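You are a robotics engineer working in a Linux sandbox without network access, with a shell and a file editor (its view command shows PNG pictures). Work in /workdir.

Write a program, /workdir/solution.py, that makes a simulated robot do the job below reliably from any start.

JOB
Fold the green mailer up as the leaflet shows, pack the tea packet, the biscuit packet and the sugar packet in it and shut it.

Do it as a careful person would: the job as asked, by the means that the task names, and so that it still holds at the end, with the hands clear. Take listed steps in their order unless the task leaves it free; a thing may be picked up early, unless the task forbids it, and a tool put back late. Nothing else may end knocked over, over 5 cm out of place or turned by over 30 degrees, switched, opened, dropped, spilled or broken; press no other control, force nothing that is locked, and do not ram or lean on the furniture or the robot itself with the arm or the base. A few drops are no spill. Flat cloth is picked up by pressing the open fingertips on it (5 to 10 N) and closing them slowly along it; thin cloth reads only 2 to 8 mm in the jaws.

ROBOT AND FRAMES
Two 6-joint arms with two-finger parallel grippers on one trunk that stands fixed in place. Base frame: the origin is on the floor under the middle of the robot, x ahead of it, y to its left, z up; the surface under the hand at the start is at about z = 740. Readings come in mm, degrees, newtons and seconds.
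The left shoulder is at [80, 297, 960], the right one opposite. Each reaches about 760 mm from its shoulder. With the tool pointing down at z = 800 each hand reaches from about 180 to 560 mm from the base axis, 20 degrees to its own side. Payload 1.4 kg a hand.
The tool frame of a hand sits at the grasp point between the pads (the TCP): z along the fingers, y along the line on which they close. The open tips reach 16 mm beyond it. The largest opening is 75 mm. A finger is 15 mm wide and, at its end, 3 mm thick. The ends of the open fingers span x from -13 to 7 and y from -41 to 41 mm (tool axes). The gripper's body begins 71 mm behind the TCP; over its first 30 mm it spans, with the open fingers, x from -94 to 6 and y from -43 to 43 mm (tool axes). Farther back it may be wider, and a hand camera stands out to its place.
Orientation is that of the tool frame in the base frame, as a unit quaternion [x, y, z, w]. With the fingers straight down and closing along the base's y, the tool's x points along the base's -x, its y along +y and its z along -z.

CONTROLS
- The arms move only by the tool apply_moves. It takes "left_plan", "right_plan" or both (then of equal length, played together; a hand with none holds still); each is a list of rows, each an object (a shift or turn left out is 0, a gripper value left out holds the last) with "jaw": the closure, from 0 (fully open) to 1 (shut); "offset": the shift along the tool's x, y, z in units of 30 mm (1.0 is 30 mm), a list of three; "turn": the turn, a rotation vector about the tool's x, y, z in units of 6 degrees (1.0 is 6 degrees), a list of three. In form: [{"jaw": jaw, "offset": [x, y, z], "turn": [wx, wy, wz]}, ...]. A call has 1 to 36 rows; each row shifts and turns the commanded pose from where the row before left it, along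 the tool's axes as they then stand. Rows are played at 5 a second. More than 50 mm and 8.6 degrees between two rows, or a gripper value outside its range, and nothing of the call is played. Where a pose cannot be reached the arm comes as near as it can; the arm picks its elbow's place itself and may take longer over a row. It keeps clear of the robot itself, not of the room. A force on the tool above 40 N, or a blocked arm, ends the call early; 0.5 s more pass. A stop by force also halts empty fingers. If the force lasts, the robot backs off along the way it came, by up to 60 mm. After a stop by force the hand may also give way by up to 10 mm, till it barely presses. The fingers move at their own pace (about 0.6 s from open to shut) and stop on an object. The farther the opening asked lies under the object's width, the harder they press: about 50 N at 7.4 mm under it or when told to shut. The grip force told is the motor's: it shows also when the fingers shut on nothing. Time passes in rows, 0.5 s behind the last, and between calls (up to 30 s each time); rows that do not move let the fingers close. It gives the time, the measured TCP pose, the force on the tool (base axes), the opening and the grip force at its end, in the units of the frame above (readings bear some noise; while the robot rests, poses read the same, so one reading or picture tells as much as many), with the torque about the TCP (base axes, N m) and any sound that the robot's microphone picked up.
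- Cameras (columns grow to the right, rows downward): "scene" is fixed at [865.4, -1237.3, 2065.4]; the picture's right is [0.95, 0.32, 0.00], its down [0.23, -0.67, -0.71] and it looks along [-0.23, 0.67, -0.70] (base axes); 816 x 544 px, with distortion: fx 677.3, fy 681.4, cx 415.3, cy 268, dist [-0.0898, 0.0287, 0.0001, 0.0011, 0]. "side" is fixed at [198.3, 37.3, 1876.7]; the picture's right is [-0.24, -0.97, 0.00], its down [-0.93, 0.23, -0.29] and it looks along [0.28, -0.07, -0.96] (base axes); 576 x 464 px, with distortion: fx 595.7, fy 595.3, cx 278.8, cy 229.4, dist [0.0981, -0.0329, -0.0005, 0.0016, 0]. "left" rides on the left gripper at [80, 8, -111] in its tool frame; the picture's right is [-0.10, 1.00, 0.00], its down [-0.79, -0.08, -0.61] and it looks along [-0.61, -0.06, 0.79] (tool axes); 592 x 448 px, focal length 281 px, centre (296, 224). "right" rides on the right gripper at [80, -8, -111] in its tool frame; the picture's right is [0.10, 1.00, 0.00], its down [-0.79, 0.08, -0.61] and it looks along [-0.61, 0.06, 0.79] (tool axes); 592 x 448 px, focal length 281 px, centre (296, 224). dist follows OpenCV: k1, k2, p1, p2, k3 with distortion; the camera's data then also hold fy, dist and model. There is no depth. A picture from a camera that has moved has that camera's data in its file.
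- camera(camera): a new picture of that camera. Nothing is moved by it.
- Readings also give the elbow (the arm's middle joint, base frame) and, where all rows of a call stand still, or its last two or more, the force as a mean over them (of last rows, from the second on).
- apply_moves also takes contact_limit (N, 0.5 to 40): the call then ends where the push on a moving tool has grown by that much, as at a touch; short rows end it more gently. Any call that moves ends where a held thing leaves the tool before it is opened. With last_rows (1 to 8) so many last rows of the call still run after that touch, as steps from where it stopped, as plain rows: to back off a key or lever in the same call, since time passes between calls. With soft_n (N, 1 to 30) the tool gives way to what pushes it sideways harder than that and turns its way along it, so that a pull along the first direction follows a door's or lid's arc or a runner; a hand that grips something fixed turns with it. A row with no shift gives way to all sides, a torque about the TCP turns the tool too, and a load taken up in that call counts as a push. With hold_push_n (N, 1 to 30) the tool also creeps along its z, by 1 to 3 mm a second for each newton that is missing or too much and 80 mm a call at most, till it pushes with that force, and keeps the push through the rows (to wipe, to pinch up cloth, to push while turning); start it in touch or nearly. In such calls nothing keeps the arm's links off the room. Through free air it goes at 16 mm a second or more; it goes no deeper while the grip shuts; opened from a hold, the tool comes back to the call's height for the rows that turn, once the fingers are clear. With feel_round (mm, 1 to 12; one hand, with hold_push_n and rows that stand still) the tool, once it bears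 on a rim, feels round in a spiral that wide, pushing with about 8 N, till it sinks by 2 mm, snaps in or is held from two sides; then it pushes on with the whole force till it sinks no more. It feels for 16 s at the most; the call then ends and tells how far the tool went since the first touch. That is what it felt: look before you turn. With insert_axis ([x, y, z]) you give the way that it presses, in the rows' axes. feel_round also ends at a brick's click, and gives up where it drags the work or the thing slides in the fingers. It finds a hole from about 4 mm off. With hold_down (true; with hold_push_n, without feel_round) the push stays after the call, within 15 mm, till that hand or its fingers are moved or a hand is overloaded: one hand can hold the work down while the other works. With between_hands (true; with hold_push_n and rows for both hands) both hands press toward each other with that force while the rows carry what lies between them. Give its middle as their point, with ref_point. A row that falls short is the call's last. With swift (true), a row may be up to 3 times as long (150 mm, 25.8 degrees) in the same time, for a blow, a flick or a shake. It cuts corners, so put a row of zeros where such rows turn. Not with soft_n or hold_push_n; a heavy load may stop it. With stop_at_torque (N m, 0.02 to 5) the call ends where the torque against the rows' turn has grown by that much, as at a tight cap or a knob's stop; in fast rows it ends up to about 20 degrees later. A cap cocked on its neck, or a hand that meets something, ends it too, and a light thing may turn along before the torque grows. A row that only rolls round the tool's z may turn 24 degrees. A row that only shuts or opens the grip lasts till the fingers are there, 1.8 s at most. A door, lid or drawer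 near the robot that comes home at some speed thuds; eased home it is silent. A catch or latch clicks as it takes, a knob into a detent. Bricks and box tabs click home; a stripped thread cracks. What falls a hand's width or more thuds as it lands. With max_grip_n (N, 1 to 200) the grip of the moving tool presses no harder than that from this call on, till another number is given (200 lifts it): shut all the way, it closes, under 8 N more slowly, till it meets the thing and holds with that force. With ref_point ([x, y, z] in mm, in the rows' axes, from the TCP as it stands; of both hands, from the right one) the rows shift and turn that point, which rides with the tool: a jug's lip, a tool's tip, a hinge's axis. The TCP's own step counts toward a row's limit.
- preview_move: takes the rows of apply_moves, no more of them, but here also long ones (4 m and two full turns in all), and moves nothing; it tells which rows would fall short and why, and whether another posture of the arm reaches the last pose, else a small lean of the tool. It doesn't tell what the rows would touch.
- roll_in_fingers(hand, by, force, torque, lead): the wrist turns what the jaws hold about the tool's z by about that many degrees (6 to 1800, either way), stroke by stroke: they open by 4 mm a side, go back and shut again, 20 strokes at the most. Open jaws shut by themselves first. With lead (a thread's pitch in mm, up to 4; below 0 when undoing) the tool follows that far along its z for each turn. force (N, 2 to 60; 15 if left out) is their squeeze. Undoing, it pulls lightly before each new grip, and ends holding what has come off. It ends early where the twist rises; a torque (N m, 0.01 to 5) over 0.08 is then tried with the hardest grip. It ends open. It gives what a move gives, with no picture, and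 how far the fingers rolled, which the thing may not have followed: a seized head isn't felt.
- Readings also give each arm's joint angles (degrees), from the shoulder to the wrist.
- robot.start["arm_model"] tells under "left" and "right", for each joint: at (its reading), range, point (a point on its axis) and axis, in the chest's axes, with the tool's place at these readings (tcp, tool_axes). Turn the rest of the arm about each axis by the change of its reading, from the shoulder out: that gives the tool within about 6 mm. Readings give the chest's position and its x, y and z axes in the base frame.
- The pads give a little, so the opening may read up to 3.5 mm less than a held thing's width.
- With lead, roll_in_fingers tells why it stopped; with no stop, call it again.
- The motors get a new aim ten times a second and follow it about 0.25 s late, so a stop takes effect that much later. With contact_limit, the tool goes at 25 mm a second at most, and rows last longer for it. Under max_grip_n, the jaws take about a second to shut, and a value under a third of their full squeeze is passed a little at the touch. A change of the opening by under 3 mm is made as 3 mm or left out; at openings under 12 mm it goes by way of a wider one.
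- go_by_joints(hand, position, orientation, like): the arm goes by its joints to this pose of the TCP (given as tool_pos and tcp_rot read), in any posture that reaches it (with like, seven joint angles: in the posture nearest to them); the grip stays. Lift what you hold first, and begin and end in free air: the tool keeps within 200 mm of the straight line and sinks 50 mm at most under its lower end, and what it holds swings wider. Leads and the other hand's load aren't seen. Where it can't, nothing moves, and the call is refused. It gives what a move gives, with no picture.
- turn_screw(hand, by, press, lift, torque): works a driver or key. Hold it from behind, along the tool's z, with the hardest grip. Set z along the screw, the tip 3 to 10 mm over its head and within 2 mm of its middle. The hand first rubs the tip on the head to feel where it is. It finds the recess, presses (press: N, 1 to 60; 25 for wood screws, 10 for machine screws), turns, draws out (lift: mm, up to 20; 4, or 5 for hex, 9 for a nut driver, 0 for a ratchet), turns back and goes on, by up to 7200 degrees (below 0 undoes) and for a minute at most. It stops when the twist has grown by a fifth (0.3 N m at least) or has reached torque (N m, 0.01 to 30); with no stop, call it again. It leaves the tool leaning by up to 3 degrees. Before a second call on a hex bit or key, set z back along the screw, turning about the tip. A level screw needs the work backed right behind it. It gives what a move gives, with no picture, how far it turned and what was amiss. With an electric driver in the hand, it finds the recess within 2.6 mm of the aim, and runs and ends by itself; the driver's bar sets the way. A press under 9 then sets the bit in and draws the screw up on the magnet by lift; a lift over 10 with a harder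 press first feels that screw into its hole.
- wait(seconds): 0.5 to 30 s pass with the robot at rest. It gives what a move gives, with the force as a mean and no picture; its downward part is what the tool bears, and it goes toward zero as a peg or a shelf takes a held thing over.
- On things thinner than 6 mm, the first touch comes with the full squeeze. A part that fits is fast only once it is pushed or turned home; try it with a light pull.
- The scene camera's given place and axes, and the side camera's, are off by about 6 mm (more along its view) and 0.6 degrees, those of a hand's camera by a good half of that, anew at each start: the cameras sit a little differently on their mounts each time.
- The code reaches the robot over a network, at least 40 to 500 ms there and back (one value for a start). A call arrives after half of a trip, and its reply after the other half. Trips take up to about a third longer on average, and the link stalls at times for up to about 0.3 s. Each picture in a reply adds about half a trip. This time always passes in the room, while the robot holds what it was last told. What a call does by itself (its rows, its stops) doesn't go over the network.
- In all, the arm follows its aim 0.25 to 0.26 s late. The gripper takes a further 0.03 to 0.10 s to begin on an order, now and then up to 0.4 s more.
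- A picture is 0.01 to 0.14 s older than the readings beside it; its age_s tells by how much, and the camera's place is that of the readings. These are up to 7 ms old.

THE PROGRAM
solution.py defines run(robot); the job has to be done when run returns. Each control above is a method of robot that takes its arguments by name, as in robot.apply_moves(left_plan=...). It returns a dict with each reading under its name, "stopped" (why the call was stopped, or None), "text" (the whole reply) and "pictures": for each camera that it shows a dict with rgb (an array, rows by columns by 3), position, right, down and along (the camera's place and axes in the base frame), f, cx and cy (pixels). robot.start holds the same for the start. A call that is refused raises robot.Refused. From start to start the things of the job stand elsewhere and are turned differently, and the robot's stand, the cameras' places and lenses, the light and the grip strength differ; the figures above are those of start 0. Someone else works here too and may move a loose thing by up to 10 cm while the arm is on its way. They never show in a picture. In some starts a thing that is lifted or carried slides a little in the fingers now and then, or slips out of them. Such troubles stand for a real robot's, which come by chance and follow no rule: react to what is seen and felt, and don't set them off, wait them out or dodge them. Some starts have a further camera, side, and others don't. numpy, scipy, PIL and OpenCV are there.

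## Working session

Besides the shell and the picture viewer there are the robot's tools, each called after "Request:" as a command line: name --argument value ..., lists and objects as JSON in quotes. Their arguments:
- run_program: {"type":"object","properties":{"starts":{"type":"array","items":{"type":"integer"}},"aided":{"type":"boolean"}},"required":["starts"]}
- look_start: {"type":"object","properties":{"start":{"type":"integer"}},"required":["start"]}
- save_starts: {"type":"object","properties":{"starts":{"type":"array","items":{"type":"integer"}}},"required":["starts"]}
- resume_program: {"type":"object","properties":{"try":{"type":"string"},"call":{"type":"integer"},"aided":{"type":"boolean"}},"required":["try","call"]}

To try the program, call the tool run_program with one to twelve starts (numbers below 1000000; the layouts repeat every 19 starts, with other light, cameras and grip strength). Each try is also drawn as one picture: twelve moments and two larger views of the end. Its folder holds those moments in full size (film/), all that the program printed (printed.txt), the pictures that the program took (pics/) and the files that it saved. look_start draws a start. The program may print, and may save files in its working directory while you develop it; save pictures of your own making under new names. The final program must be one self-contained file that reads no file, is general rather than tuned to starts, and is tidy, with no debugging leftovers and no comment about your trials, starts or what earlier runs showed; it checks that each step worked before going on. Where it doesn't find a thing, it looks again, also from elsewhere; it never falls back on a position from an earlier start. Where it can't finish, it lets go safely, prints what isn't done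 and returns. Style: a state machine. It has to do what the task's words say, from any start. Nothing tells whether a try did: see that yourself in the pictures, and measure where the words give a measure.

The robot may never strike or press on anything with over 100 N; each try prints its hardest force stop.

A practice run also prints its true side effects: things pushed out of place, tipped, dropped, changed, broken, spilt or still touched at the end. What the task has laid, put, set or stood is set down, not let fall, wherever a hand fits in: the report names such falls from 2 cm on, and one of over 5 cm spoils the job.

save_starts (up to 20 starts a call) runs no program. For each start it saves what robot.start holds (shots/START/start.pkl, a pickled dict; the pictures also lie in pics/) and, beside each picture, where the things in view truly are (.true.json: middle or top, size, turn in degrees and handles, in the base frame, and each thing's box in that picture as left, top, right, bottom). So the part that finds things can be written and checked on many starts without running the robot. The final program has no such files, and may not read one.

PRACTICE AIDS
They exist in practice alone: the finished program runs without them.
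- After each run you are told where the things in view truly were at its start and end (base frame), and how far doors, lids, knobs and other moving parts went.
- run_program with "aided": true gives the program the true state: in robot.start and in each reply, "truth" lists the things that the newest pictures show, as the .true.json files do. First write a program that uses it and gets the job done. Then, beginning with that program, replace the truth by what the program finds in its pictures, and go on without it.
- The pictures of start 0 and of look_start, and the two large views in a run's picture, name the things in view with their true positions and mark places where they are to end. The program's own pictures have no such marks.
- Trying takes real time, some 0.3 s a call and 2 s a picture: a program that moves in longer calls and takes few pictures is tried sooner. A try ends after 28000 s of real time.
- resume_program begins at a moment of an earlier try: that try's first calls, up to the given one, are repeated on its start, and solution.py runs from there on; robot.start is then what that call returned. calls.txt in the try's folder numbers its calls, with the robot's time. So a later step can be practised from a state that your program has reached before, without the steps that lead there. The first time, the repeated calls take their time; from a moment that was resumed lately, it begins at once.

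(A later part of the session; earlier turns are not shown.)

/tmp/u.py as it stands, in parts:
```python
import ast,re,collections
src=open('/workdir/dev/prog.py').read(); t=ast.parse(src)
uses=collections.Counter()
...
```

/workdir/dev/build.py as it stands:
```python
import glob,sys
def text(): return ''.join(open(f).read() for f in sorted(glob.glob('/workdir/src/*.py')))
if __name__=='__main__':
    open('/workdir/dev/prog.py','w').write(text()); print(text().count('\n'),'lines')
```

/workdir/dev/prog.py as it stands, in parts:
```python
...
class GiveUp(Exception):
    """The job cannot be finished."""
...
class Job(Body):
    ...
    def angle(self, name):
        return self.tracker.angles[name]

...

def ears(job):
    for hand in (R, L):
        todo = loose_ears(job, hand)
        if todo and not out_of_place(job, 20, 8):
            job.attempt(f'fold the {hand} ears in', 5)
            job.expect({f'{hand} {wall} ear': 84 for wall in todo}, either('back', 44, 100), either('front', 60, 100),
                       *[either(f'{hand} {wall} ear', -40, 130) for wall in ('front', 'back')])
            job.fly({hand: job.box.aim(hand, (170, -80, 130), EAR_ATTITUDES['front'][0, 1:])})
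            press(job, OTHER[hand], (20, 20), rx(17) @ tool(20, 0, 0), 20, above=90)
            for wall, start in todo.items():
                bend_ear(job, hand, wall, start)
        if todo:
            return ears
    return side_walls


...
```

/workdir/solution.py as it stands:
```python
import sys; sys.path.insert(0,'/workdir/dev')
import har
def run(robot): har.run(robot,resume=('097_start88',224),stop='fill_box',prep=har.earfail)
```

```bash
cd /workdir; cut -c1-200 runs/102_start88/log.txt | tail -n +20 | grep -E "LOOK|STATE|right_back|heard|back=|GIVE|END" | head -70
```

```text
   252 ears:1885  l at[58 32 7] e[4 -5 -12] F[3 -5 4] w0.0 g41 r at[14 22 9] e[-6 2 2] F[1 0 23] w0.0 g44 | back=49 LBear=103
   254 ears:1885  l at[131 32 19] e[-1 -2 -5] F[-1 -2 1] w0.0 g41 r at[15 27 11] e[-5 7 4] F[1 -4 24] w0.0 g44 | back=60 LBear=58
STATE ears call 255 t 522 clock 01:30:17
  LOOK 1.1s 258 conf 0.96 box (420.0, 6.0, 741.0, -91.0, 0) err [-4.6 -0.4] 0.1 | fron=85 back?=60 lid?=-11 LFear=86 LBear=58 RFear=87 RBear=92 Rwing?=-8
   271 bend_ear:1508<ears:1885  l at[90 27 31] e[-6 -2 -3] F[1 1 -2] w0.0 g40 r at[13 25 10] e[-7 5 4] F[3 -4 24] w0.0 g44 | back=62 LBear=97
STATE ears call 275 t 565 clock 01:31:29
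  LOOK 1.3s 278 conf 0.95 box (421.0, 6.0, 741.0, -91.0, 0) err [-4.7  0. ] 0.2 | fron=85 back?=62 lid?=-11 LFear=86 LBear=96 RFear=87 RBear=92 Rwing?=-8
STATE side_walls call 278 t 571 clock 01:31:38
   285 raise_side:1557<side_walls:1909  r at[57 -55 57] e[6 0 -5] F[-1 1 -2] w2.2 g35 | fron=91 Route=7 back=64 box(423,-1,760,-92,9)
   288 raise_side:1561<side_walls:1909  l at[205 16 57] e[0 -1 -4] F[3 3 -2] w63.8 g0 r at[45 -58 42] e[2 2 -1] F[4 0 19] w2.2 g35 | Linne=8 Lrim=9 Loute=34 back=65
STATE side_walls call 296 t 615 clock 01:33:10
  LOOK 1.0s 299 conf 0.95 box (421.0, 5.0, 741.0, -92.0, 0) err [-4.2 -0.6] 0.0 | fron=89 back?=66 lid?=-11 Loute=48 Lrim=7 LFear=86 LBear=96 RFear=87 RBear=91 Rwing?=-8
   300 right_back_wall:1575<side_walls:1913  r at[74 4 99] e[2 2 -1] F[0 -3 1] w60.1 g0 | 
   301 right_back_wall:1576<side_walls:1913  r at[73 14 86] e[1 -1 -2] F[0 -4 0] w60.1 g0 | 
   303 right_back_wall:1578<side_walls:1913  r at[65 27 81] e[-7 11 11] F[-1 0 12] w59.8 g0 | RBear=100 box(421,5,748,-92,6)
   304 right_back_wall:1579<side_walls:1913  r at[64 -6 72] e[-8 -1 4] F[0 2 10] w59.8 g0 | RBear=104 back=92 box(423,4,741,-91,0)
   305 right_back_wall:1580<side_walls:1913  r at[67 -7 69] e[-5 -2 1] F[-1 0 7] w47.7 g0 | RBear=100
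   306 rise:885<side_walls:1914  r at[67 -7 102] e[-5 -2 7] F[-1 0 -2] w48.0 g0 | RBear=92 back=84
STATE side_walls call 306 t 635 clock 01:33:40
  LOOK 0.4s 309 conf 0.94 box (423.0, 3.0, 741.0, -91.0, 0) err [-3.9  0.7] 0.1 | fron?=88 back?=84 lid?=-11 Loute=48 Lrim=7 LFear=86 LBear=96 RFear=87 RBear?=92 Rwing=-8
   314 wait 0.5 w64.2,2.2 | fron=90 back=83
   328 right_back_wall:1575<lock_side:1635  r at[74 3 95] e[2 1 -5] F[0 0 2] w60.3 g0 | 
   329 right_back_wall:1576<lock_side:1635  r at[73 9 84] e[1 1 -2] F[0 -3 1] w60.3 g0 | 
   331 right_back_wall:1578<lock_side:1635  r at[68 14 79] e[-4 6 9] F[1 -2 14] w60.1 g0 | RBear=99
   332 right_back_wall:1579<lock_side:1635  r at[65 6 77] e[-7 11 9] F[1 3 9] w60.3 g0 | back=91
   333 right_back_wall:1580<lock_side:1635  r at[67 8 76] e[-5 13 8] F[0 1 9] w48.4 g1 | 
    ! 352 heard: click, click
STATE side_walls call 361 t 732 clock 01:37:01
  LOOK 0.5s 364 conf 0.90 box (428.0, -3.0, 741.0, -91.0, 0) err [-3.7  0.2] -0.3 | fron?=89 back?=91 lid?=-11 Loute=90 Lrim=90 Linne=90 LFear=90 LBear?=90 RFear=86 RBear=82 Rwing=-8
   374 raise_side:1561<side_walls:1909  r at[205 15 57] e[0 -2 -3] F[2 2 -2] w63.6 g0 l at[45 -58 42] e[2 2 -1] F[4 2 19] w2.2 g35 | Route=33 Rrim=10 Rinne=9 RBear=84 back=89
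STATE side_walls call 382 t 780 clock 01:38:44
  LOOK 1.1s 385 conf 0.90 box (430.0, -4.0, 741.0, -90.0, 0) err [-3.   1.6] -0.5 | fron?=90 back?=89 lid?=-11 Loute=90 Lrim=90 Linne=90 LFear=90 LBear?=90 Route=48 RFear=87 RBear=90 Rwing=-8
STATE side_walls call 397 t 807 clock 01:39:22
  LOOK 0.5s 400 conf 0.91 box (415.0, 7.0, 741.0, -91.0, 0) err [-2.9  0.2] 0.0 | fron?=90 back?=89 lid?=-11 Loute=90 Lrim=90 Linne=90 LFear=90 LBear=90 Route=48 Rrim=1(+5) RFear=87 RBear?=90 Rwing=-8
    ! 429 heard: click, click
STATE side_walls call 438 t 884 clock 01:42:29
  LOOK 0.3s 441 conf 0.88 box (420.0, 4.0, 741.0, -91.0, 0) err [-3.2  0.6] 0.1 | fron?=90 back?=89 lid?=-11 Loute=90 Lrim=89 Linne=90 LFear=90 LBear=90 Route=90 Rrim=90 Rinne=89 RFear=90 RBear?=90 Rw
STATE fill_box call 441 t 888 clock 01:42:35
END 441 t 888 01:42:35 {'find the flat mailer': 1, 'put the tea packet aside': 1, 'put the biscuit packet aside': 1, 'put the sugar packet aside': 1, 'move the blank into place': 2, 'measure the arms 
```

```bash
cd /workdir; sed -n 1085,1258p dev/prog.py; grep -h "pick:1134" runs/09[57]*/log.txt | sed -E 's/.*pick:1134<([a-z_]+):[0-9]+ +([lr]) at\[[-0-9]+ [-0-9]+ ([-0-9]+)\] e\[[-0-9]+ [-0-9]+ ([-0-9]+)\] F\[[-0-9]+ [-0-9]+ ([-0-9]+)\].*/\1 \2 z\3 F\5/' | awk '{print $1,$2,$4}' | sort | uniq -c | sort -k2,3 -k4V | awk '{printf "%s %s %s x%s; ",$2,$3,$4,$1}'
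```

```text
def grasps(name, packet, tilts=(GRASP_TILT,), leans=(0,)):
    """The grasps that are within easy reach, the easiest first."""
    options = []
    for hand in HANDS:
        for style in corners((packet.yaw, packet.yaw + 180), tilts, leans):
            room = grasp_room(hand, grasp_at(name, packet.centre, *style))
            merit = min(room, 15) - 0.1 * abs(style[1]) - 0.6 * abs(style[2]) + 0.02 * SIDE[hand] * packet.centre[1]
            if room > 3:
                options.append(Grasp(hand, *style, room, merit))
    return sorted(options, key=lambda grasp: -grasp.merit)


def note_packets(job, views, names):
    """Notes where these packets lie on the table, each from the nearest camera that shows it."""
    for name in names:
        job.packets.pop(name, None)
        found = [(norm(packet.centre - view.eye) * (1 + packet.misfit), packet) for view in views
                 for packet in [find_packet(view, name)] if packet]
        if found:
            job.packets[name] = min(found, key=lambda pair: pair[0])[1]


def seek_packets(job, names):
    """Looks over the table for these packets, from one place after another."""
    for pose in SURVEY + CALIBRATION[:1]:
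        note_packets(job, job.views_from(pose), names)
        names = [name for name in names if name not in job.packets]
        if not names:
            return
    note_packets(job, [job.view(camera) for camera in job.robot.start['pictures'] if camera not in HANDS], names)
    if any(name not in job.packets for name in names):
        raise GiveUp(f'cannot find the {names[0]} packet')


def pick(job, name, grasp):
    """Takes a packet after a look from just above it. Gives its grasp, or None if the packet was not there."""
    hand, known = grasp.hand, job.packets[name]
    above = drawn_back(raised(grasp_at(name, known.centre, *grasp[1:4]), 10), 85)
    job.fly({hand: above, OTHER[hand]: ROOM.aim(OTHER[hand], *REST)}, hold=2)
    note_packets(job, [job.view(hand)], [name])
    packet = job.packets.get(name)
    if not packet or norm(packet.centre - known.centre) > 20 or abs(wrap(packet.yaw - known.yaw, 180)) > 12:
        return None
    del job.packets[name]
    grasp = grasp._replace(yaw=grasp.yaw + wrap(packet.yaw - grasp.yaw, 180))
    aim = grasp_at(name, packet.centre, *grasp[1:4])
    job.go(hand, [drawn_back(raised(aim, 25), 10), raised(aim, 25)])
    job.settle(hand)
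    job.go(hand, aim, step=10, hold=1)
    if job.miss(hand)[2] < 8 and abs(job.grip(hand, 0, max_grip_n=20) - PACKETS[name][1]) < 6:
        return grasp
    job.grip(hand, 75)
    job.rise(hand, 50)
    return None


def hook(job, name, spot):
    """Draws a packet that is too far away for a grasp toward a spot, with the shut fingertips behind it."""
    packet = job.packets.pop(name)
    hand = L if packet.centre[1] > 0 else R
    pull = spot - packet.centre
    way = pull / norm(pull)
    behind = packet.centre - way * (28 - ((packet_corners(name, NONE, packet.yaw)) @ way).min())
    out = behind - shoulder(hand)
    options = []
    for tilt, roll in corners((15, 30, 42), (0, -45, 45, -90, 90), (0,))[:, :2]:
        axes = tool(tilt, np.degrees(np.arctan2(-out[1], -out[0])), roll)
        start = Aim(np.array([*behind[:2], TABLE + 5 + clearance(axes)]) - axes @ TIP, axes, 0, NONE)
        aims = [raised(start, 60), start, start._replace(p=start.p + way * min(norm(pull) + 25, 130))]
        options.append((min(ease(hand, aims), 10) - 0.05 * tilt, aims))
    above, start, end = max(options, key=lambda option: option[0])[1]
    job.fly({hand: above})
    job.go(hand, [start, end], step=12)
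    job.go(hand, [end._replace(p=end.p - 15 * way), raised(end._replace(p=end.p - 15 * way), 60)])


def parked(name, packet):
    """Whether a packet lies out of the way of the folding, leaves room for another, and can be taken for packing."""
    x, y = packet.centre[:2]
    return (y > 425 or y < -385) and (300 < x < 410 or x > 490) and any(way.room > 6 for way in grasps(name, packet))


def parking_spots(job, name):
    """The freest spots beside the working area, each with its merit."""
    here = job.packets[name].centre
    others = [packet.centre[:2] for other, packet in job.packets.items() if other != name]
    mailer = Shape(job.box, job.tracker.angles)
    spots = corners((360, 385, 515, 540), (450, 490, 530) if here[1] > 0 else (-410, -450), (here[2],))

    def merit(spot):
        gap = min([mailer.distance(spot[None])[0] + 30] + [norm((spot[:2] - other) * [0.85, 1]) for other in others])
        return min(gap, 120) - 0.03 * norm(spot - here) - 0.05 * abs(spot[1])

    spots = [(merit(spot), spot) for spot in spots if parked(name, Packet(spot, 0, 0))]
    return sorted(spots, key=lambda pair: -pair[0])[:5]


def park(job, name):
    """Carries a packet low over the table to a free spot, and lays it about lengthwise away from the robot."""
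    packet, spots, options = job.packets[name], parking_spots(job, name), []
    for grasp in grasps(name, packet, range(-40, 41, 10), (0, -8, 8))[:24]:
        start = raised(grasp_at(name, packet.centre, *grasp[1:4]), 26)
        for merit, spot in spots:
            for yaw in (0, 180, 30, -30, 150, 210, 60, -60, 120, 240):
                end = grasp_at(name, spot, yaw, grasp.tilt, grasp.lean)
                if grasp_room(grasp.hand, end) > 4 and ease(grasp.hand, between(start, raised(end, 26), 999, 30)) > 4:
                    options.append((merit + 0.3 * grasp.merit - 0.1 * abs(wrap(yaw, 180)), grasp, end))
    if not options:
        return hook(job, name, spots[0][1])
    grasp, end = max(options, key=lambda option: option[0])[1:]
    if not pick(job, name, grasp):
        return None
    hand, held = grasp.hand, end._replace(w=0)
    job.go(hand, [raised(job.goal(hand), 26), raised(held, 26), raised(held, 10), held], step=30, turn=8)
    job.grip(hand, end.w)
    job.go(hand, [raised(end, 25), drawn_back(raised(end, 10), 85)], step=40, hold=2)
    return note_packets(job, [job.view(hand)], [name])


def pack(job, name, grasp):
    """Lays a packet on the middle of the floor, or on the packets there. If it meets something, takes it back."""
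    if not pick(job, name, grasp):
        return
    job.expect()
    hand, box, (length, width, _) = grasp.hand, job.box, PACKETS[name]
    attitude, level = leaning(0, GRASP_TILT), CARD + sum(PACKETS[other][2] for other in job.packed)

    def at(x, y, z, opening=0):
        return box.aim(hand, (x, y, z + 2 + clearance(attitude)), attitude, opening)

    taken = job.goal(hand)
    if box.tip_of(hand, taken)[0] > 300:
        way = [raised(taken, 20), at(300, 0, 40), at(200, -10, 110), at(60, -5, 110)]
    else:
        way = [raised(taken, 110), at(60, -5, 110)]
    job.go(hand, way + [at(0, 0, 105), at(0, 0, 92)], step=30, turn=8)
    if job.arm[hand].w < width - 12:
        return
    job.settle(hand)
    end = near_end(job.view(hand), name)
    y = 3 if end is None else np.clip(3 - box.from_room(end)[1] - length / 2, -22, 22)
    job.go(hand, at(0, y, 90), step=9)
    for aim in (at(0, y, 58), at(0, y, level - 1)):
        with suppress(Halt):
            job.go(hand, aim, step=9, hold=1, again=0)
        if job.arm[hand].w < width - 12:
            job.rise(hand, 105)
            return
        if (job.arm[hand].here().p - aim.p)[2] > 14:
            job.go(hand, [at(0, y, 110)] + way[::-1] + [taken], step=30, turn=8)
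            break
    job.grip(hand, width + 10)
    job.rise(hand, 105)


def lies_inside(job, name):
    """Whether a look down into the mailer shows this packet."""
    hand = min(HANDS, key=lambda hand: norm(job.goal(hand).p - job.box.origin))
    above = job.box.aim(hand, (-40, -5, 125), rx(18) @ tool(0, 0, 0), 75)
    job.fly({hand: above, OTHER[hand]: ROOM.aim(OTHER[hand], *REST)}, hold=2)
    view = job.view(hand)
    mouth = np.zeros_like(view.free)
    fill(mouth, view.project(job.box.to_room(corners((-80, 80), (-50, 50), (75,)))), 1)
    return (coloured(view, name) * mouth).sum() > 250


# ---------------------------------------------------------------- folding

def on(panel, xyz, angles):
    """A point of a panel and the panel's axes, in the mailer's frame."""
    frame = fold(angles)[panel]
    return frame.to_room(xyz), frame.axes

pack l F2 x2; pack l F3 x8; pack l F4 x2; pack l F5 x4; pack l F6 x1; pack l F7 x2; pack l F8 x2; pack l F9 x1; pack l F-1 x1; pack r F2 x1; pack r F3 x2; pack r F5 x3; pack r F6 x1; pack r F7 x2; pack r F9 x3; pack r F11 x2; park l F1 x4; park l F2 x3; park l F3 x2; park l F4 x8; park l F5 x2; park l F6 x3; park l F7 x1; park r F1 x2; park r F3 x1; park r F4 x1; park r F5 x2; park r F6 x1; park r F7 x1; park r F8 x1; 
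```

```bash
cd /workdir; cat > /tmp/e1.py <<'EOF'
import sys; sys.path.insert(0,'/workdir/dev'); from ed import *
sub(F,'''def ears(job):
    for hand in (R, L):
''','''def ears(job):
    if job.angle('back') < 45:
        raise GiveUp('the back wall has fallen back too far for the ears to be folded')
    for hand in (R, L):
''')
EOF
python3 /tmp/e1.py; python3 dev/build.py; python3 /tmp/u.py; cp dev/prog.py dev/prog_103.py; cp dev/prog.py solution.py; sed -n 1965,2021p solution.py
```

```text
2021 lines
unused def run
        job.attempt('fold the tuck', 3)
        job.expect({'tuck': 52}, either('lid', -24, 30), either('tuck', 0, 110))
        bend_tuck(job, start)
    return tuck


def lid(job):
    start = job.angle('lid') + job.angle('back') - UPRIGHT
    if start > 87:
        return None
    job.attempt('shut the lid', 3)
    job.tracker.fix({'back': UPRIGHT, 'front': 90})
    job.expect({'lid': 91, 'tuck': 88}, [{'lid': a, 'tuck': b} for a in range(-4, 92, 5) for b in (55, 70, 88)])
    shut_lid(job, job.angle('tuck'), start)
    return lid


def back_off(job):
    """Takes the force off, sets a held packet down, and draws the opened hands out, the working one first."""
    job.regain(HANDS)
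    for hand in (job.working, OTHER[job.working]):
        goal, opening = job.goal(hand), job.arm[hand].w
        if goal.w == 0 and opening > 30:
            with suppress(Halt):
                job.go(hand, raised(goal, TABLE + 5 - fingertip(goal)[2]), step=8, again=0, contact_limit=10)
        job.grip(hand, min(75, opening + 32) * (opening > 1))
        goal = job.goal(hand)
        if fingertip(goal)[2] < TABLE + 150:
            with suppress(Halt):
                job.go(hand, drawn_back(goal, np.clip((fingertip(goal)[2] - TABLE - 110) / goal.R[2, 2], 70, 120)))
            job.rise(hand, 110)


def advance(job, state):
    """Runs one state and the look that it asks for. Gives the next state."""
    try:
        if job.choices is not None:
            job.look()
        return state(job)
    except (Halt, job.robot.Refused) as reason:
        print(f'{state.__name__}: {reason}')
        job.attempt('go on without stops', 12)
        back_off(job)
        return state


def run(robot):
    job, state = Job(robot), survey
    try:
        while state:
            state = advance(job, state)
    except (GiveUp, Halt, robot.Refused) as reason:
        with suppress(Halt, robot.Refused):
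            back_off(job)
        undone = ['folding the mailer up'] * (len(job.locked) < len(HANDS))
        undone += [f'packing the {name} packet' for name in PACKETS if name not in job.packed]
        print(f'Stopped: {reason}. Not done: {", ".join(undone + ["shutting the mailer"])}.')
```

Request:
run_program --starts '[102,103,104,105,106,107,108,109,110,111,112,113]' --aided false

```text
start 102: the program ran to its end; ended at 1258 s after 592 calls; force stops 0; side effects: none; picture: runs/103_start102/film.png
truly, at the start (base frame, mm): green mailer middle [310.0, 3.0, 741.0], turned -91.0 degrees; tea packet middle [439.0, 266.0, 748.0], turned 177.0 degrees; green mailer inside top [314.0, 3.0, 743.0], turned -91.0 degrees; biscuit packet middle [388.0, 381.0, 748.0], turned 93.0 degrees; sugar packet middle [417.0, -380.0, 748.0], turned 7.0 degrees; green mailer left inner wall middle [314.0, 212.0, 741.0], turned to 0.0 degrees (shut 90.0, open 0.0); green mailer left wall top middle [313.0, 173.0, 741.0], turned to 0.0 degrees (shut 90.0, open 0.0); green mailer right outer wall middle [308.0, -127.0, 741.0], turned to -0.0 degrees (shut 90.0, open 0.0); green mailer right front ear middle [214.0, -112.0, 741.0], turned to -0.0 degrees (shut 90.0, open 0.0); green mailer left outer wall middle [313.0, 133.0, 741.0], turned to -0.0 degrees (shut 90.0, open 0.0); green mailer front wall middle [215.0, 4.0, 741.0], turned to -0.0 degrees (shut 90.0, open 0.0); green mailer right wall top middle [308.0, -167.0, 741.0], turned to 0.0 degrees (shut 90.0, open 0.0); green mailer left back ear middle [406.0, 118.0, 741.0], turned to 0.0 degrees (shut 90.0, open 0.0); green mailer right back ear middle [403.0, -115.0, 741.0], turned to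 0.0 degrees (shut 90.0, open 0.0); green mailer right inner wall middle [307.0, -206.0, 741.0], turned to 0.0 degrees (shut 90.0, open 0.0); green mailer left front ear middle [218.0, 121.0, 741.0], turned to -0.0 degrees (shut 90.0, open 0.0)
truly, at the end (base frame, mm): green mailer middle [429.0, 8.0, 741.0], turned -91.0 degrees; green mailer inside top [433.0, 8.0, 743.0], turned -91.0 degrees; biscuit packet middle [431.0, 14.0, 768.0], turned 176.0 degrees; sugar packet middle [432.0, 3.0, 784.0], turned 3.0 degrees; green mailer left wall top middle [431.0, 98.0, 815.0], turned to 89.0 degrees (shut 90.0, open 0.0); green mailer right wall top middle [427.0, -82.0, 815.0], turned to 89.8 degrees (shut 90.0, open 0.0); green mailer left front ear middle [398.0, 99.0, 777.0], turned to 89.5 degrees (shut 90.0, open 0.0); green mailer right front ear middle [394.0, -82.0, 777.0], turned to 89.5 degrees (shut 90.0, open 0.0); green mailer left outer wall middle [431.0, 101.0, 778.0], turned to 89.6 degrees (shut 90.0, open 0.0); green mailer left lid wing middle [432.0, 86.0, 785.0], turned to 97.0 degrees (shut 90.0, open 0.0); green mailer left inner wall middle [431.0, 94.0, 779.0], turned to 90.4 degrees (shut 90.0, open 0.0); green mailer right outer wall middle [427.0, -86.0, 778.0], turned to 89.6 degrees (shut 90.0, open 0.0); green mailer right inner wall middle [427.0, -79.0, 779.0], turned to 89.6 degrees (shut 90.0, open 0.0); green mailer right lid wing middle [429.0, -71.0, 785.0], turned to 96.6 degrees (shut 90.0, open 0.0); green mailer left back ear middle [463.0, 97.0, 776.0], turned to 89.5 degrees (shut 90.0, open 0.0); green mailer right back ear middle [459.0, -83.0, 776.0], turned to 89.5 degrees (shut 90.0, open 0.0)
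truly, parts that move: green mailer left inner wall turns from 90 (shut) to 0 (open) degrees: 0 at the start, -0.1 to 110.4 on the way, 90.4 at the end; green mailer left wall top turns from 90 (shut) to 0 (open) degrees: 0 at the start, 0 to 98.2 on the way, 89 at the end; green mailer right outer wall turns from 90 (shut) to 0 (open) degrees: -0 at the start, -0.3 to 90.4 on the way, 89.6 at the end; green mailer right front ear turns from 90 (shut) to 0 (open) degrees: -0 at the start, -27.9 to 143.6 on the way, 89.5 at the end; green mailer left outer wall turns from 90 (shut) to 0 (open) degrees: -0 at the start, -0.2 to 90.3 on the way, 89.6 at the end; green mailer front wall turns from 90 (shut) to 0 (open) degrees: -0 at the start, -0 to 146.8 on the way, 89.4 at the end; green mailer right wall top turns from 90 (shut) to 0 (open) degrees: 0 at the start, 0 to 99.2 on the way, 89.8 at the end; green mailer left back ear turns from 90 (shut) to 0 (open) degrees: 0 at the start, -27.9 to 147.3 on the way, 89.5 at the end

start 103: the program ran to its end; ended at 1206 s after 583 calls; force stops 0; side effects: none; picture: runs/103_start103/film.png
truly, at the start (base frame, mm): green mailer middle [398.0, 77.0, 741.0], turned -67.0 degrees; tea packet middle [440.0, 499.0, 748.0], turned -165.0 degrees; green mailer inside top [402.0, 78.0, 743.0], turned -67.0 degrees; biscuit packet middle [335.0, 408.0, 748.0], turned 163.0 degrees; sugar packet middle [502.0, -230.0, 748.0], turned -144.0 degrees; green mailer front wall middle [311.0, 39.0, 741.0], turned to -0.0 degrees (shut 90.0, open 0.0); green mailer left inner wall middle [315.0, 269.0, 741.0], turned to 0.0 degrees (shut 90.0, open 0.0); green mailer right front ear middle [358.0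, -67.0, 741.0], turned to -0.0 degrees (shut 90.0, open 0.0); green mailer left wall top middle [331.0, 233.0, 741.0], turned to 0.0 degrees (shut 90.0, open 0.0); green mailer left outer wall middle [347.0, 196.0, 741.0], turned to -0.0 degrees (shut 90.0, open 0.0); green mailer left front ear middle [266.0, 146.0, 741.0], turned to -0.0 degrees (shut 90.0, open 0.0); green mailer left back ear middle [439.0, 221.0, 741.0], turned to 0.0 degrees (shut 90.0, open 0.0); green mailer right outer wall middle [450.0, -43.0, 741.0], turned to -0.0 degrees (shut 90.0, open 0.0); green mailer right wall top middle [465.0, -79.0, 741.0], turned to 0.0 degrees (shut 90.0, open 0.0); green mailer right inner wall middle [481.0, -115.0, 741.0], turned to 0.0 degrees (shut 90.0, open 0.0); green mailer left lid wing middle [529.0, 252.0, 741.0], turned to 0.0 degrees (shut 90.0, open 0.0)
truly, at the end (base frame, mm): green mailer middle [434.0, 15.0, 741.0], turned -92.0 degrees; tea packet middle [435.0, 18.0, 751.0], turned 176.0 degrees; green mailer inside top [438.0, 15.0, 743.0], turned -92.0 degrees; biscuit packet middle [435.0, 17.0, 768.0], turned 178.0 degrees; sugar packet middle [436.0, 13.0, 784.0], turned -179.0 degrees; green mailer left wall top middle [437.0, 105.0, 815.0], turned to 89.7 degrees (shut 90.0, open 0.0); green mailer right wall top middle [430.0, -75.0, 815.0], turned to 90.3 degrees (shut 90.0, open 0.0); green mailer left front ear middle [405.0, 106.0, 777.0], turned to 89.5 degrees (shut 90.0, open 0.0); green mailer right front ear middle [397.0, -74.0, 777.0], turned to 89.5 degrees (shut 90.0, open 0.0); green mailer left outer wall middle [438.0, 108.0, 778.0], turned to 89.6 degrees (shut 90.0, open 0.0); green mailer left lid wing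 middle [439.0, 93.0, 785.0], turned to 97.6 degrees (shut 90.0, open 0.0); green mailer left inner wall middle [437.0, 101.0, 779.0], turned to 89.7 degrees (shut 90.0, open 0.0); green mailer right outer wall middle [430.0, -79.0, 778.0], turned to 89.6 degrees (shut 90.0, open 0.0); green mailer right inner wall middle [430.0, -71.0, 779.0], turned to 89.2 degrees (shut 90.0, open 0.0); green mailer right lid wing middle [432.0, -64.0, 785.0], turned to 97.5 degrees (shut 90.0, open 0.0); green mailer left back ear middle [469.0, 104.0, 776.0], turned to 89.5 degrees (shut 90.0, open 0.0)
truly, parts that move: green mailer front wall turns from 90 (shut) to 0 (open) degrees: -0 at the start, -0 to 143.5 on the way, 89.4 at the end; green mailer left inner wall turns from 90 (shut) to 0 (open) degrees: 0 at the start, -0.1 to 104.6 on the way, 89.7 at the end; green mailer right front ear turns from 90 (shut) to 0 (open) degrees: -0 at the start, -21.2 to 145.6 on the way, 89.5 at the end; green mailer left wall top turns from 90 (shut) to 0 (open) degrees: 0 at the start, -0.1 to 93.8 on the way, 89.7 at the end; green mailer left outer wall turns from 90 (shut) to 0 (open) degrees: -0 at the start, -0.4 to 90.4 on the way, 89.6 at the end; green mailer left front ear turns from 90 (shut) to 0 (open) degrees: -0 at the start, -19.3 to 145.8 on the way, 89.5 at the end; green mailer left back ear turns from 90 (shut) to 0 (open) degrees: 0 at the start, -29.4 to 143 on the way, 89.5 at the end; green mailer right outer wall turns from 90 (shut) to 0 (open) degrees: -0 at the start, -0.4 to 90.4 on the way, 89.6 at the end

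start 104: the program ran to its end; ended at 1334 s after 625 calls; force stops 1, the hardest at 40 N; side effects: none; picture: runs/103_start104/film.png
truly, at the start (base frame, mm): green mailer middle [453.0, 105.0, 741.0], turned -88.0 degrees; tea packet middle [661.0, 330.0, 748.0], turned 0.0 degrees; green mailer inside top [457.0, 105.0, 743.0], turned -88.0 degrees; biscuit packet middle [657.0, 436.0, 748.0], turned -176.0 degrees; sugar packet middle [408.0, -241.0, 748.0], turned 118.0 degrees; green mailer right front ear middle [362.0, -14.0, 741.0], turned to -0.0 degrees (shut 90.0, open 0.0); green mailer left front ear middle [355.0, 219.0, 741.0], turned to -0.0 degrees (shut 90.0, open 0.0); green mailer front wall middle [358.0, 102.0, 741.0], turned to -0.0 degrees (shut 90.0, open 0.0); green mailer right outer wall middle [457.0, -25.0, 741.0], turned to -0.0 degrees (shut 90.0, open 0.0); green mailer right wall top middle [458.0, -65.0, 741.0], turned to 0.0 degrees (shut 90.0, open 0.0); green mailer left wall top middle [448.0, 275.0, 741.0], turned to 0.0 degrees (shut 90.0, open 0.0); green mailer left outer wall middle [449.0, 235.0, 741.0], turned to -0.0 degrees (shut 90.0, open 0.0); green mailer right inner wall middle [459.0, -104.0, 741.0], turned to 0.0 degrees (shut 90.0, open 0.0); green mailer left inner wall middle [447.0, 314.0, 741.0], turned to 0.0 degrees (shut 90.0, open 0.0); green mailer left back ear middle [544.0, 224.0, 741.0], turned to 0.0 degrees (shut 90.0, open 0.0); green mailer right back ear middle [550.0, -9.0, 741.0], turned to 0.0 degrees (shut 90.0, open 0.0)
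truly, at the end (base frame, mm): green mailer middle [424.0, 11.0, 741.0], turned -92.0 degrees; tea packet middle [424.0, 13.0, 751.0], turned -4.0 degrees; biscuit packet middle [428.0, 12.0, 768.0], turned 176.0 degrees; sugar packet middle [427.0, 6.0, 784.0], turned 2.0 degrees; green mailer left wall top middle [426.0, 101.0, 815.0], turned to 89.8 degrees (shut 90.0, open 0.0); green mailer right wall top middle [421.0, -80.0, 814.0], turned to 90.7 degrees (shut 90.0, open 0.0); green mailer left front ear middle [394.0, 102.0, 777.0], turned to 89.5 degrees (shut 90.0, open 0.0); green mailer left outer wall middle [427.0, 104.0, 778.0], turned to 89.6 degrees (shut 90.0, open 0.0); green mailer right front ear middle [388.0, -79.0, 777.0], turned to 89.5 degrees (shut 90.0, open 0.0); green mailer left lid wing middle [428.0, 89.0, 785.0], turned to 98.2 degrees (shut 90.0, open 0.0); green mailer left inner wall middle [426.0, 97.0, 779.0], turned to 89.6 degrees (shut 90.0, open 0.0); green mailer right outer wall middle [421.0, -83.0, 778.0], turned to 89.6 degrees (shut 90.0, open 0.0); green mailer right inner wall middle [421.0, -76.0, 778.0], turned to 88.7 degrees (shut 90.0, open 0.0); green mailer right lid wing middle [423.0, -68.0, 785.0], turned to 97.7 degrees (shut 90.0, open 0.0); green mailer left back ear middle [458.0, 100.0, 776.0], turned to 89.5 degrees (shut 90.0, open 0.0); green mailer right back ear middle [453.0, -80.0, 776.0], turned to 89.5 degrees (shut 90.0, open 0.0)
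truly, parts that move: green mailer right front ear turns from 90 (shut) to 0 (open) degrees: -0 at the start, -27.9 to 147.9 on the way, 89.5 at the end; green mailer left front ear turns from 90 (shut) to 0 (open) degrees: -0 at the start, -27.9 to 151.9 on the way, 89.5 at the end; green mailer front wall turns from 90 (shut) to 0 (open) degrees: -0 at the start, -0 to 147 on the way, 89.4 at the end; green mailer right outer wall turns from 90 (shut) to 0 (open) degrees: -0 at the start, -0.5 to 90.4 on the way, 89.6 at the end; green mailer right wall top turns from 90 (shut) to 0 (open) degrees: 0 at the start, -0.1 to 99.2 on the way, 90.7 at the end; green mailer left wall top turns from 90 (shut) to 0 (open) degrees: 0 at the start, -0.2 to 98.9 on the way, 89.8 at the end; green mailer left outer wall turns from 90 (shut) to 0 (open) degrees: -0 at the start, -0.6 to 90.4 on the way, 89.6 at the end; green mailer right inner wall turns from 90 (shut) to 0 (open) degrees: 0 at the start, 0 to 99.1 on the way, 88.7 at the end

start 105: the program ran to its end; ended at 1327 s after 586 calls; force stops 0; side effects: none; picture: runs/103_start105/film.png
truly, at the start (base frame, mm): green mailer middle [375.0, -75.0, 741.0], turned -40.0 degrees; tea packet middle [237.0, 230.0, 748.0], turned 124.0 degrees; green mailer inside top [378.0, -72.0, 743.0], turned -40.0 degrees; biscuit packet middle [297.0, 353.0, 748.0], turned -77.0 degrees; sugar packet middle [269.0, -333.0, 748.0], turned -129.0 degrees; green mailer front wall middle [314.0, -148.0, 741.0], turned to 0.0 degrees (shut 90.0, open 0.0); green mailer right front ear middle [403.0, -222.0, 741.0], turned to -0.0 degrees (shut 90.0, open 0.0); green mailer left lid wing middle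 [415.0, 140.0, 741.0], turned to 0.0 degrees (shut 90.0, open 0.0); green mailer left back ear middle [348.0, 72.0, 741.0], turned to 0.0 degrees (shut 90.0, open 0.0); green mailer right outer wall middle [475.0, -159.0, 741.0], turned to -0.0 degrees (shut 90.0, open 0.0); green mailer right wall top middle [505.0, -185.0, 741.0], turned to 0.0 degrees (shut 90.0, open 0.0); green mailer left front ear middle [226.0, -72.0, 741.0], turned to -0.0 degrees (shut 90.0, open 0.0); green mailer back wall middle [437.0, -2.0, 741.0], turned to -0.0 degrees (shut 90.0, open 0.0); green mailer right inner wall middle [535.0, -211.0, 741.0], turned to 0.0 degrees (shut 90.0, open 0.0); green mailer left wall top middle [246.0, 35.0, 741.0], turned to 0.0 degrees (shut 90.0, open 0.0); green mailer left inner wall middle [216.0, 60.0, 741.0], turned to 0.0 degrees (shut 90.0, open 0.0)
truly, at the end (base frame, mm): green mailer middle [430.0, 11.0, 741.0], turned -90.0 degrees; tea packet middle [433.0, 14.0, 751.0], turned -2.0 degrees; green mailer inside top [434.0, 11.0, 743.0], turned -90.0 degrees; biscuit packet middle [432.0, 17.0, 768.0], turned 177.0 degrees; sugar packet middle [431.0, 8.0, 784.0], turned -177.0 degrees; green mailer left wall top middle [431.0, 101.0, 815.0], turned to 89.8 degrees (shut 90.0, open 0.0); green mailer right wall top middle [430.0, -80.0, 815.0], turned to 89.9 degrees (shut 90.0, open 0.0); green mailer left front ear middle [398.0, 101.0, 777.0], turned to 89.5 degrees (shut 90.0, open 0.0); green mailer right front ear middle [397.0, -79.0, 777.0], turned to 89.5 degrees (shut 90.0, open 0.0); green mailer left outer wall middle [431.0, 104.0, 778.0], turned to 89.6 degrees (shut 90.0, open 0.0); green mailer left lid wing middle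 [433.0, 89.0, 785.0], turned to 97.2 degrees (shut 90.0, open 0.0); green mailer left inner wall middle [431.0, 97.0, 779.0], turned to 89.6 degrees (shut 90.0, open 0.0); green mailer right outer wall middle [430.0, -83.0, 778.0], turned to 89.6 degrees (shut 90.0, open 0.0); green mailer right inner wall middle [430.0, -76.0, 779.0], turned to 89.5 degrees (shut 90.0, open 0.0); green mailer right lid wing middle [432.0, -68.0, 785.0], turned to 97.1 degrees (shut 90.0, open 0.0); green mailer left back ear middle [463.0, 101.0, 776.0], turned to 89.5 degrees (shut 90.0, open 0.0)
truly, parts that move: green mailer front wall turns from 90 (shut) to 0 (open) degrees: 0 at the start, 0 to 152.6 on the way, 89.4 at the end; green mailer right front ear turns from 90 (shut) to 0 (open) degrees: -0 at the start, -48.1 to 142.5 on the way, 89.5 at the end; green mailer left lid wing turns from 90 (shut) to 0 (open) degrees: 0 at the start, 0 to 167.3 on the way, 97.2 at the end; green mailer left back ear turns from 90 (shut) to 0 (open) degrees: 0 at the start, -27.9 to 153.3 on the way, 89.5 at the end; green mailer right outer wall turns from 90 (shut) to 0 (open) degrees: -0 at the start, -0.5 to 90.4 on the way, 89.6 at the end; green mailer right wall top turns from 90 (shut) to 0 (open) degrees: 0 at the start, 0 to 99.2 on the way, 89.9 at the end; green mailer left front ear turns from 90 (shut) to 0 (open) degrees: -0 at the start, -49.7 to 147.5 on the way, 89.5 at the end; green mailer back wall turns from 90 (shut) to 0 (open) degrees: -0 at the start, -0 to 147.1 on the way, 91 at the end

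start 106: the program ran to its end; ended at 1236 s after 620 calls; force stops 0; side effects: none; picture: runs/103_start106/film.png
truly, at the start (base frame, mm): green mailer middle [401.0, -124.0, 741.0], turned -90.0 degrees; tea packet middle [392.0, 214.0, 748.0], turned 139.0 degrees; green mailer inside top [405.0, -124.0, 743.0], turned -90.0 degrees; biscuit packet middle [569.0, 248.0, 748.0], turned 82.0 degrees; sugar packet middle [570.0, -335.0, 748.0], turned -106.0 degrees; green mailer front wall middle [306.0, -124.0, 741.0], turned to -0.0 degrees (shut 90.0, open 0.0); green mailer right front ear middle [307.0, -241.0, 741.0], turned to -0.0 degrees (shut 90.0, open 0.0); green mailer right outer wall middle [401.0, -254.0, 741.0], turned to -0.0 degrees (shut 90.0, open 0.0); green mailer right wall top middle [402.0, -294.0, 741.0], turned to 0.0 degrees (shut 90.0, open 0.0); green mailer back wall middle [497.0, -124.0, 741.0], turned to -0.0 degrees (shut 90.0, open 0.0); green mailer right back ear middle [495.0, -240.0, 741.0], turned to 0.0 degrees (shut 90.0, open 0.0); green mailer left front ear middle [306.0, -8.0, 741.0], turned to -0.0 degrees (shut 90.0, open 0.0); green mailer left outer wall middle [400.0, 6.0, 741.0], turned to -0.0 degrees (shut 90.0, open 0.0); green mailer right inner wall middle [402.0, -333.0, 741.0], turned to 0.0 degrees (shut 90.0, open 0.0); green mailer left back ear middle [495.0, -7.0, 741.0], turned to 0.0 degrees (shut 90.0, open 0.0); green mailer left wall top middle [400.0, 46.0, 741.0], turned to 0.0 degrees (shut 90.0, open 0.0)
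truly, at the end (base frame, mm): green mailer middle [433.0, 13.0, 741.0], turned -92.0 degrees; tea packet middle [435.0, 16.0, 751.0], turned 175.0 degrees; green mailer inside top [437.0, 13.0, 743.0], turned -92.0 degrees; biscuit packet middle [437.0, 16.0, 768.0], turned 178.0 degrees; sugar packet middle [438.0, 12.0, 784.0], turned -178.0 degrees; green mailer left wall top middle [436.0, 103.0, 815.0], turned to 90.1 degrees (shut 90.0, open 0.0); green mailer right wall top middle [430.0, -77.0, 815.0], turned to 89.7 degrees (shut 90.0, open 0.0); green mailer left front ear middle [403.0, 104.0, 777.0], turned to 89.5 degrees (shut 90.0, open 0.0); green mailer right front ear middle [397.0, -76.0, 777.0], turned to 89.5 degrees (shut 90.0, open 0.0); green mailer left outer wall middle [436.0, 107.0, 778.0], turned to 89.6 degrees (shut 90.0, open 0.0); green mailer left lid wing middle [437.0, 92.0, 785.0], turned to 96.2 degrees (shut 90.0, open 0.0); green mailer left inner wall middle [436.0, 99.0, 779.0], turned to 89.3 degrees (shut 90.0, open 0.0); green mailer right outer wall middle [430.0, -80.0, 778.0], turned to 89.6 degrees (shut 90.0, open 0.0); green mailer right inner wall middle [430.0, -73.0, 779.0], turned to 89.8 degrees (shut 90.0, open 0.0); green mailer right lid wing middle [432.0, -66.0, 785.0], turned to 97.0 degrees (shut 90.0, open 0.0); green mailer left back ear middle [468.0, 102.0, 776.0], turned to 89.5 degrees (shut 90.0, open 0.0)
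truly, parts that move: green mailer front wall turns from 90 (shut) to 0 (open) degrees: -0 at the start, -0 to 146.7 on the way, 89.4 at the end; green mailer right front ear turns from 90 (shut) to 0 (open) degrees: -0 at the start, -27.9 to 143.4 on the way, 89.5 at the end; green mailer right outer wall turns from 90 (shut) to 0 (open) degrees: -0 at the start, -0.4 to 90.4 on the way, 89.6 at the end; green mailer right wall top turns from 90 (shut) to 0 (open) degrees: 0 at the start, 0 to 99.1 on the way, 89.7 at the end; green mailer back wall turns from 90 (shut) to 0 (open) degrees: -0 at the start, -0 to 147.1 on the way, 90.9 at the end; green mailer right back ear turns from 90 (shut) to 0 (open) degrees: 0 at the start, -13.4 to 155.9 on the way, 89.5 at the end; green mailer left front ear turns from 90 (shut) to 0 (open) degrees: -0 at the start, -27.9 to 147 on the way, 89.5 at the end; green mailer left outer wall turns from 90 (shut) to 0 (open) degrees: -0 at the start, -0.5 to 90.4 on the way, 89.6 at the end

start 107: the program ran to its end; ended at 1211 s after 560 calls; force stops 2, the hardest at 40 N; side effects: none; picture: runs/103_start107/film.png
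truly, at the start (base frame, mm): green mailer middle [408.0, 50.0, 741.0], turned -90.0 degrees; tea packet middle [303.0, 476.0, 748.0], turned 45.0 degrees; green mailer inside top [412.0, 50.0, 743.0], turned -90.0 degrees; biscuit packet middle [433.0, 354.0, 748.0], turned -27.0 degrees; sugar packet middle [297.0, -202.0, 748.0], turned -116.0 degrees; green mailer front wall middle [313.0, 49.0, 741.0], turned to -0.0 degrees (shut 90.0, open 0.0); green mailer right front ear middle [314.0, -67.0, 741.0], turned to -0.0 degrees (shut 90.0, open 0.0); green mailer left inner wall middle [407.0, 259.0, 741.0], turned to 0.0 degrees (shut 90.0, open 0.0); green mailer left wall top middle [407.0, 220.0, 741.0], turned to 0.0 degrees (shut 90.0, open 0.0); green mailer left front ear middle [313.0, 166.0, 741.0], turned to -0.0 degrees (shut 90.0, open 0.0); green mailer right outer wall middle [408.0, -80.0, 741.0], turned to -0.0 degrees (shut 90.0, open 0.0); green mailer left outer wall middle [407.0, 180.0, 741.0], turned to -0.0 degrees (shut 90.0, open 0.0); green mailer right wall top middle [408.0, -120.0, 741.0], turned to 0.0 degrees (shut 90.0, open 0.0); green mailer right inner wall middle [408.0, -159.0, 741.0], turned to 0.0 degrees (shut 90.0, open 0.0); green mailer back wall middle [503.0, 50.0, 741.0], turned to -0.0 degrees (shut 90.0, open 0.0); green mailer right back ear middle [502.0, -66.0, 741.0], turned to 0.0 degrees (shut 90.0, open 0.0)
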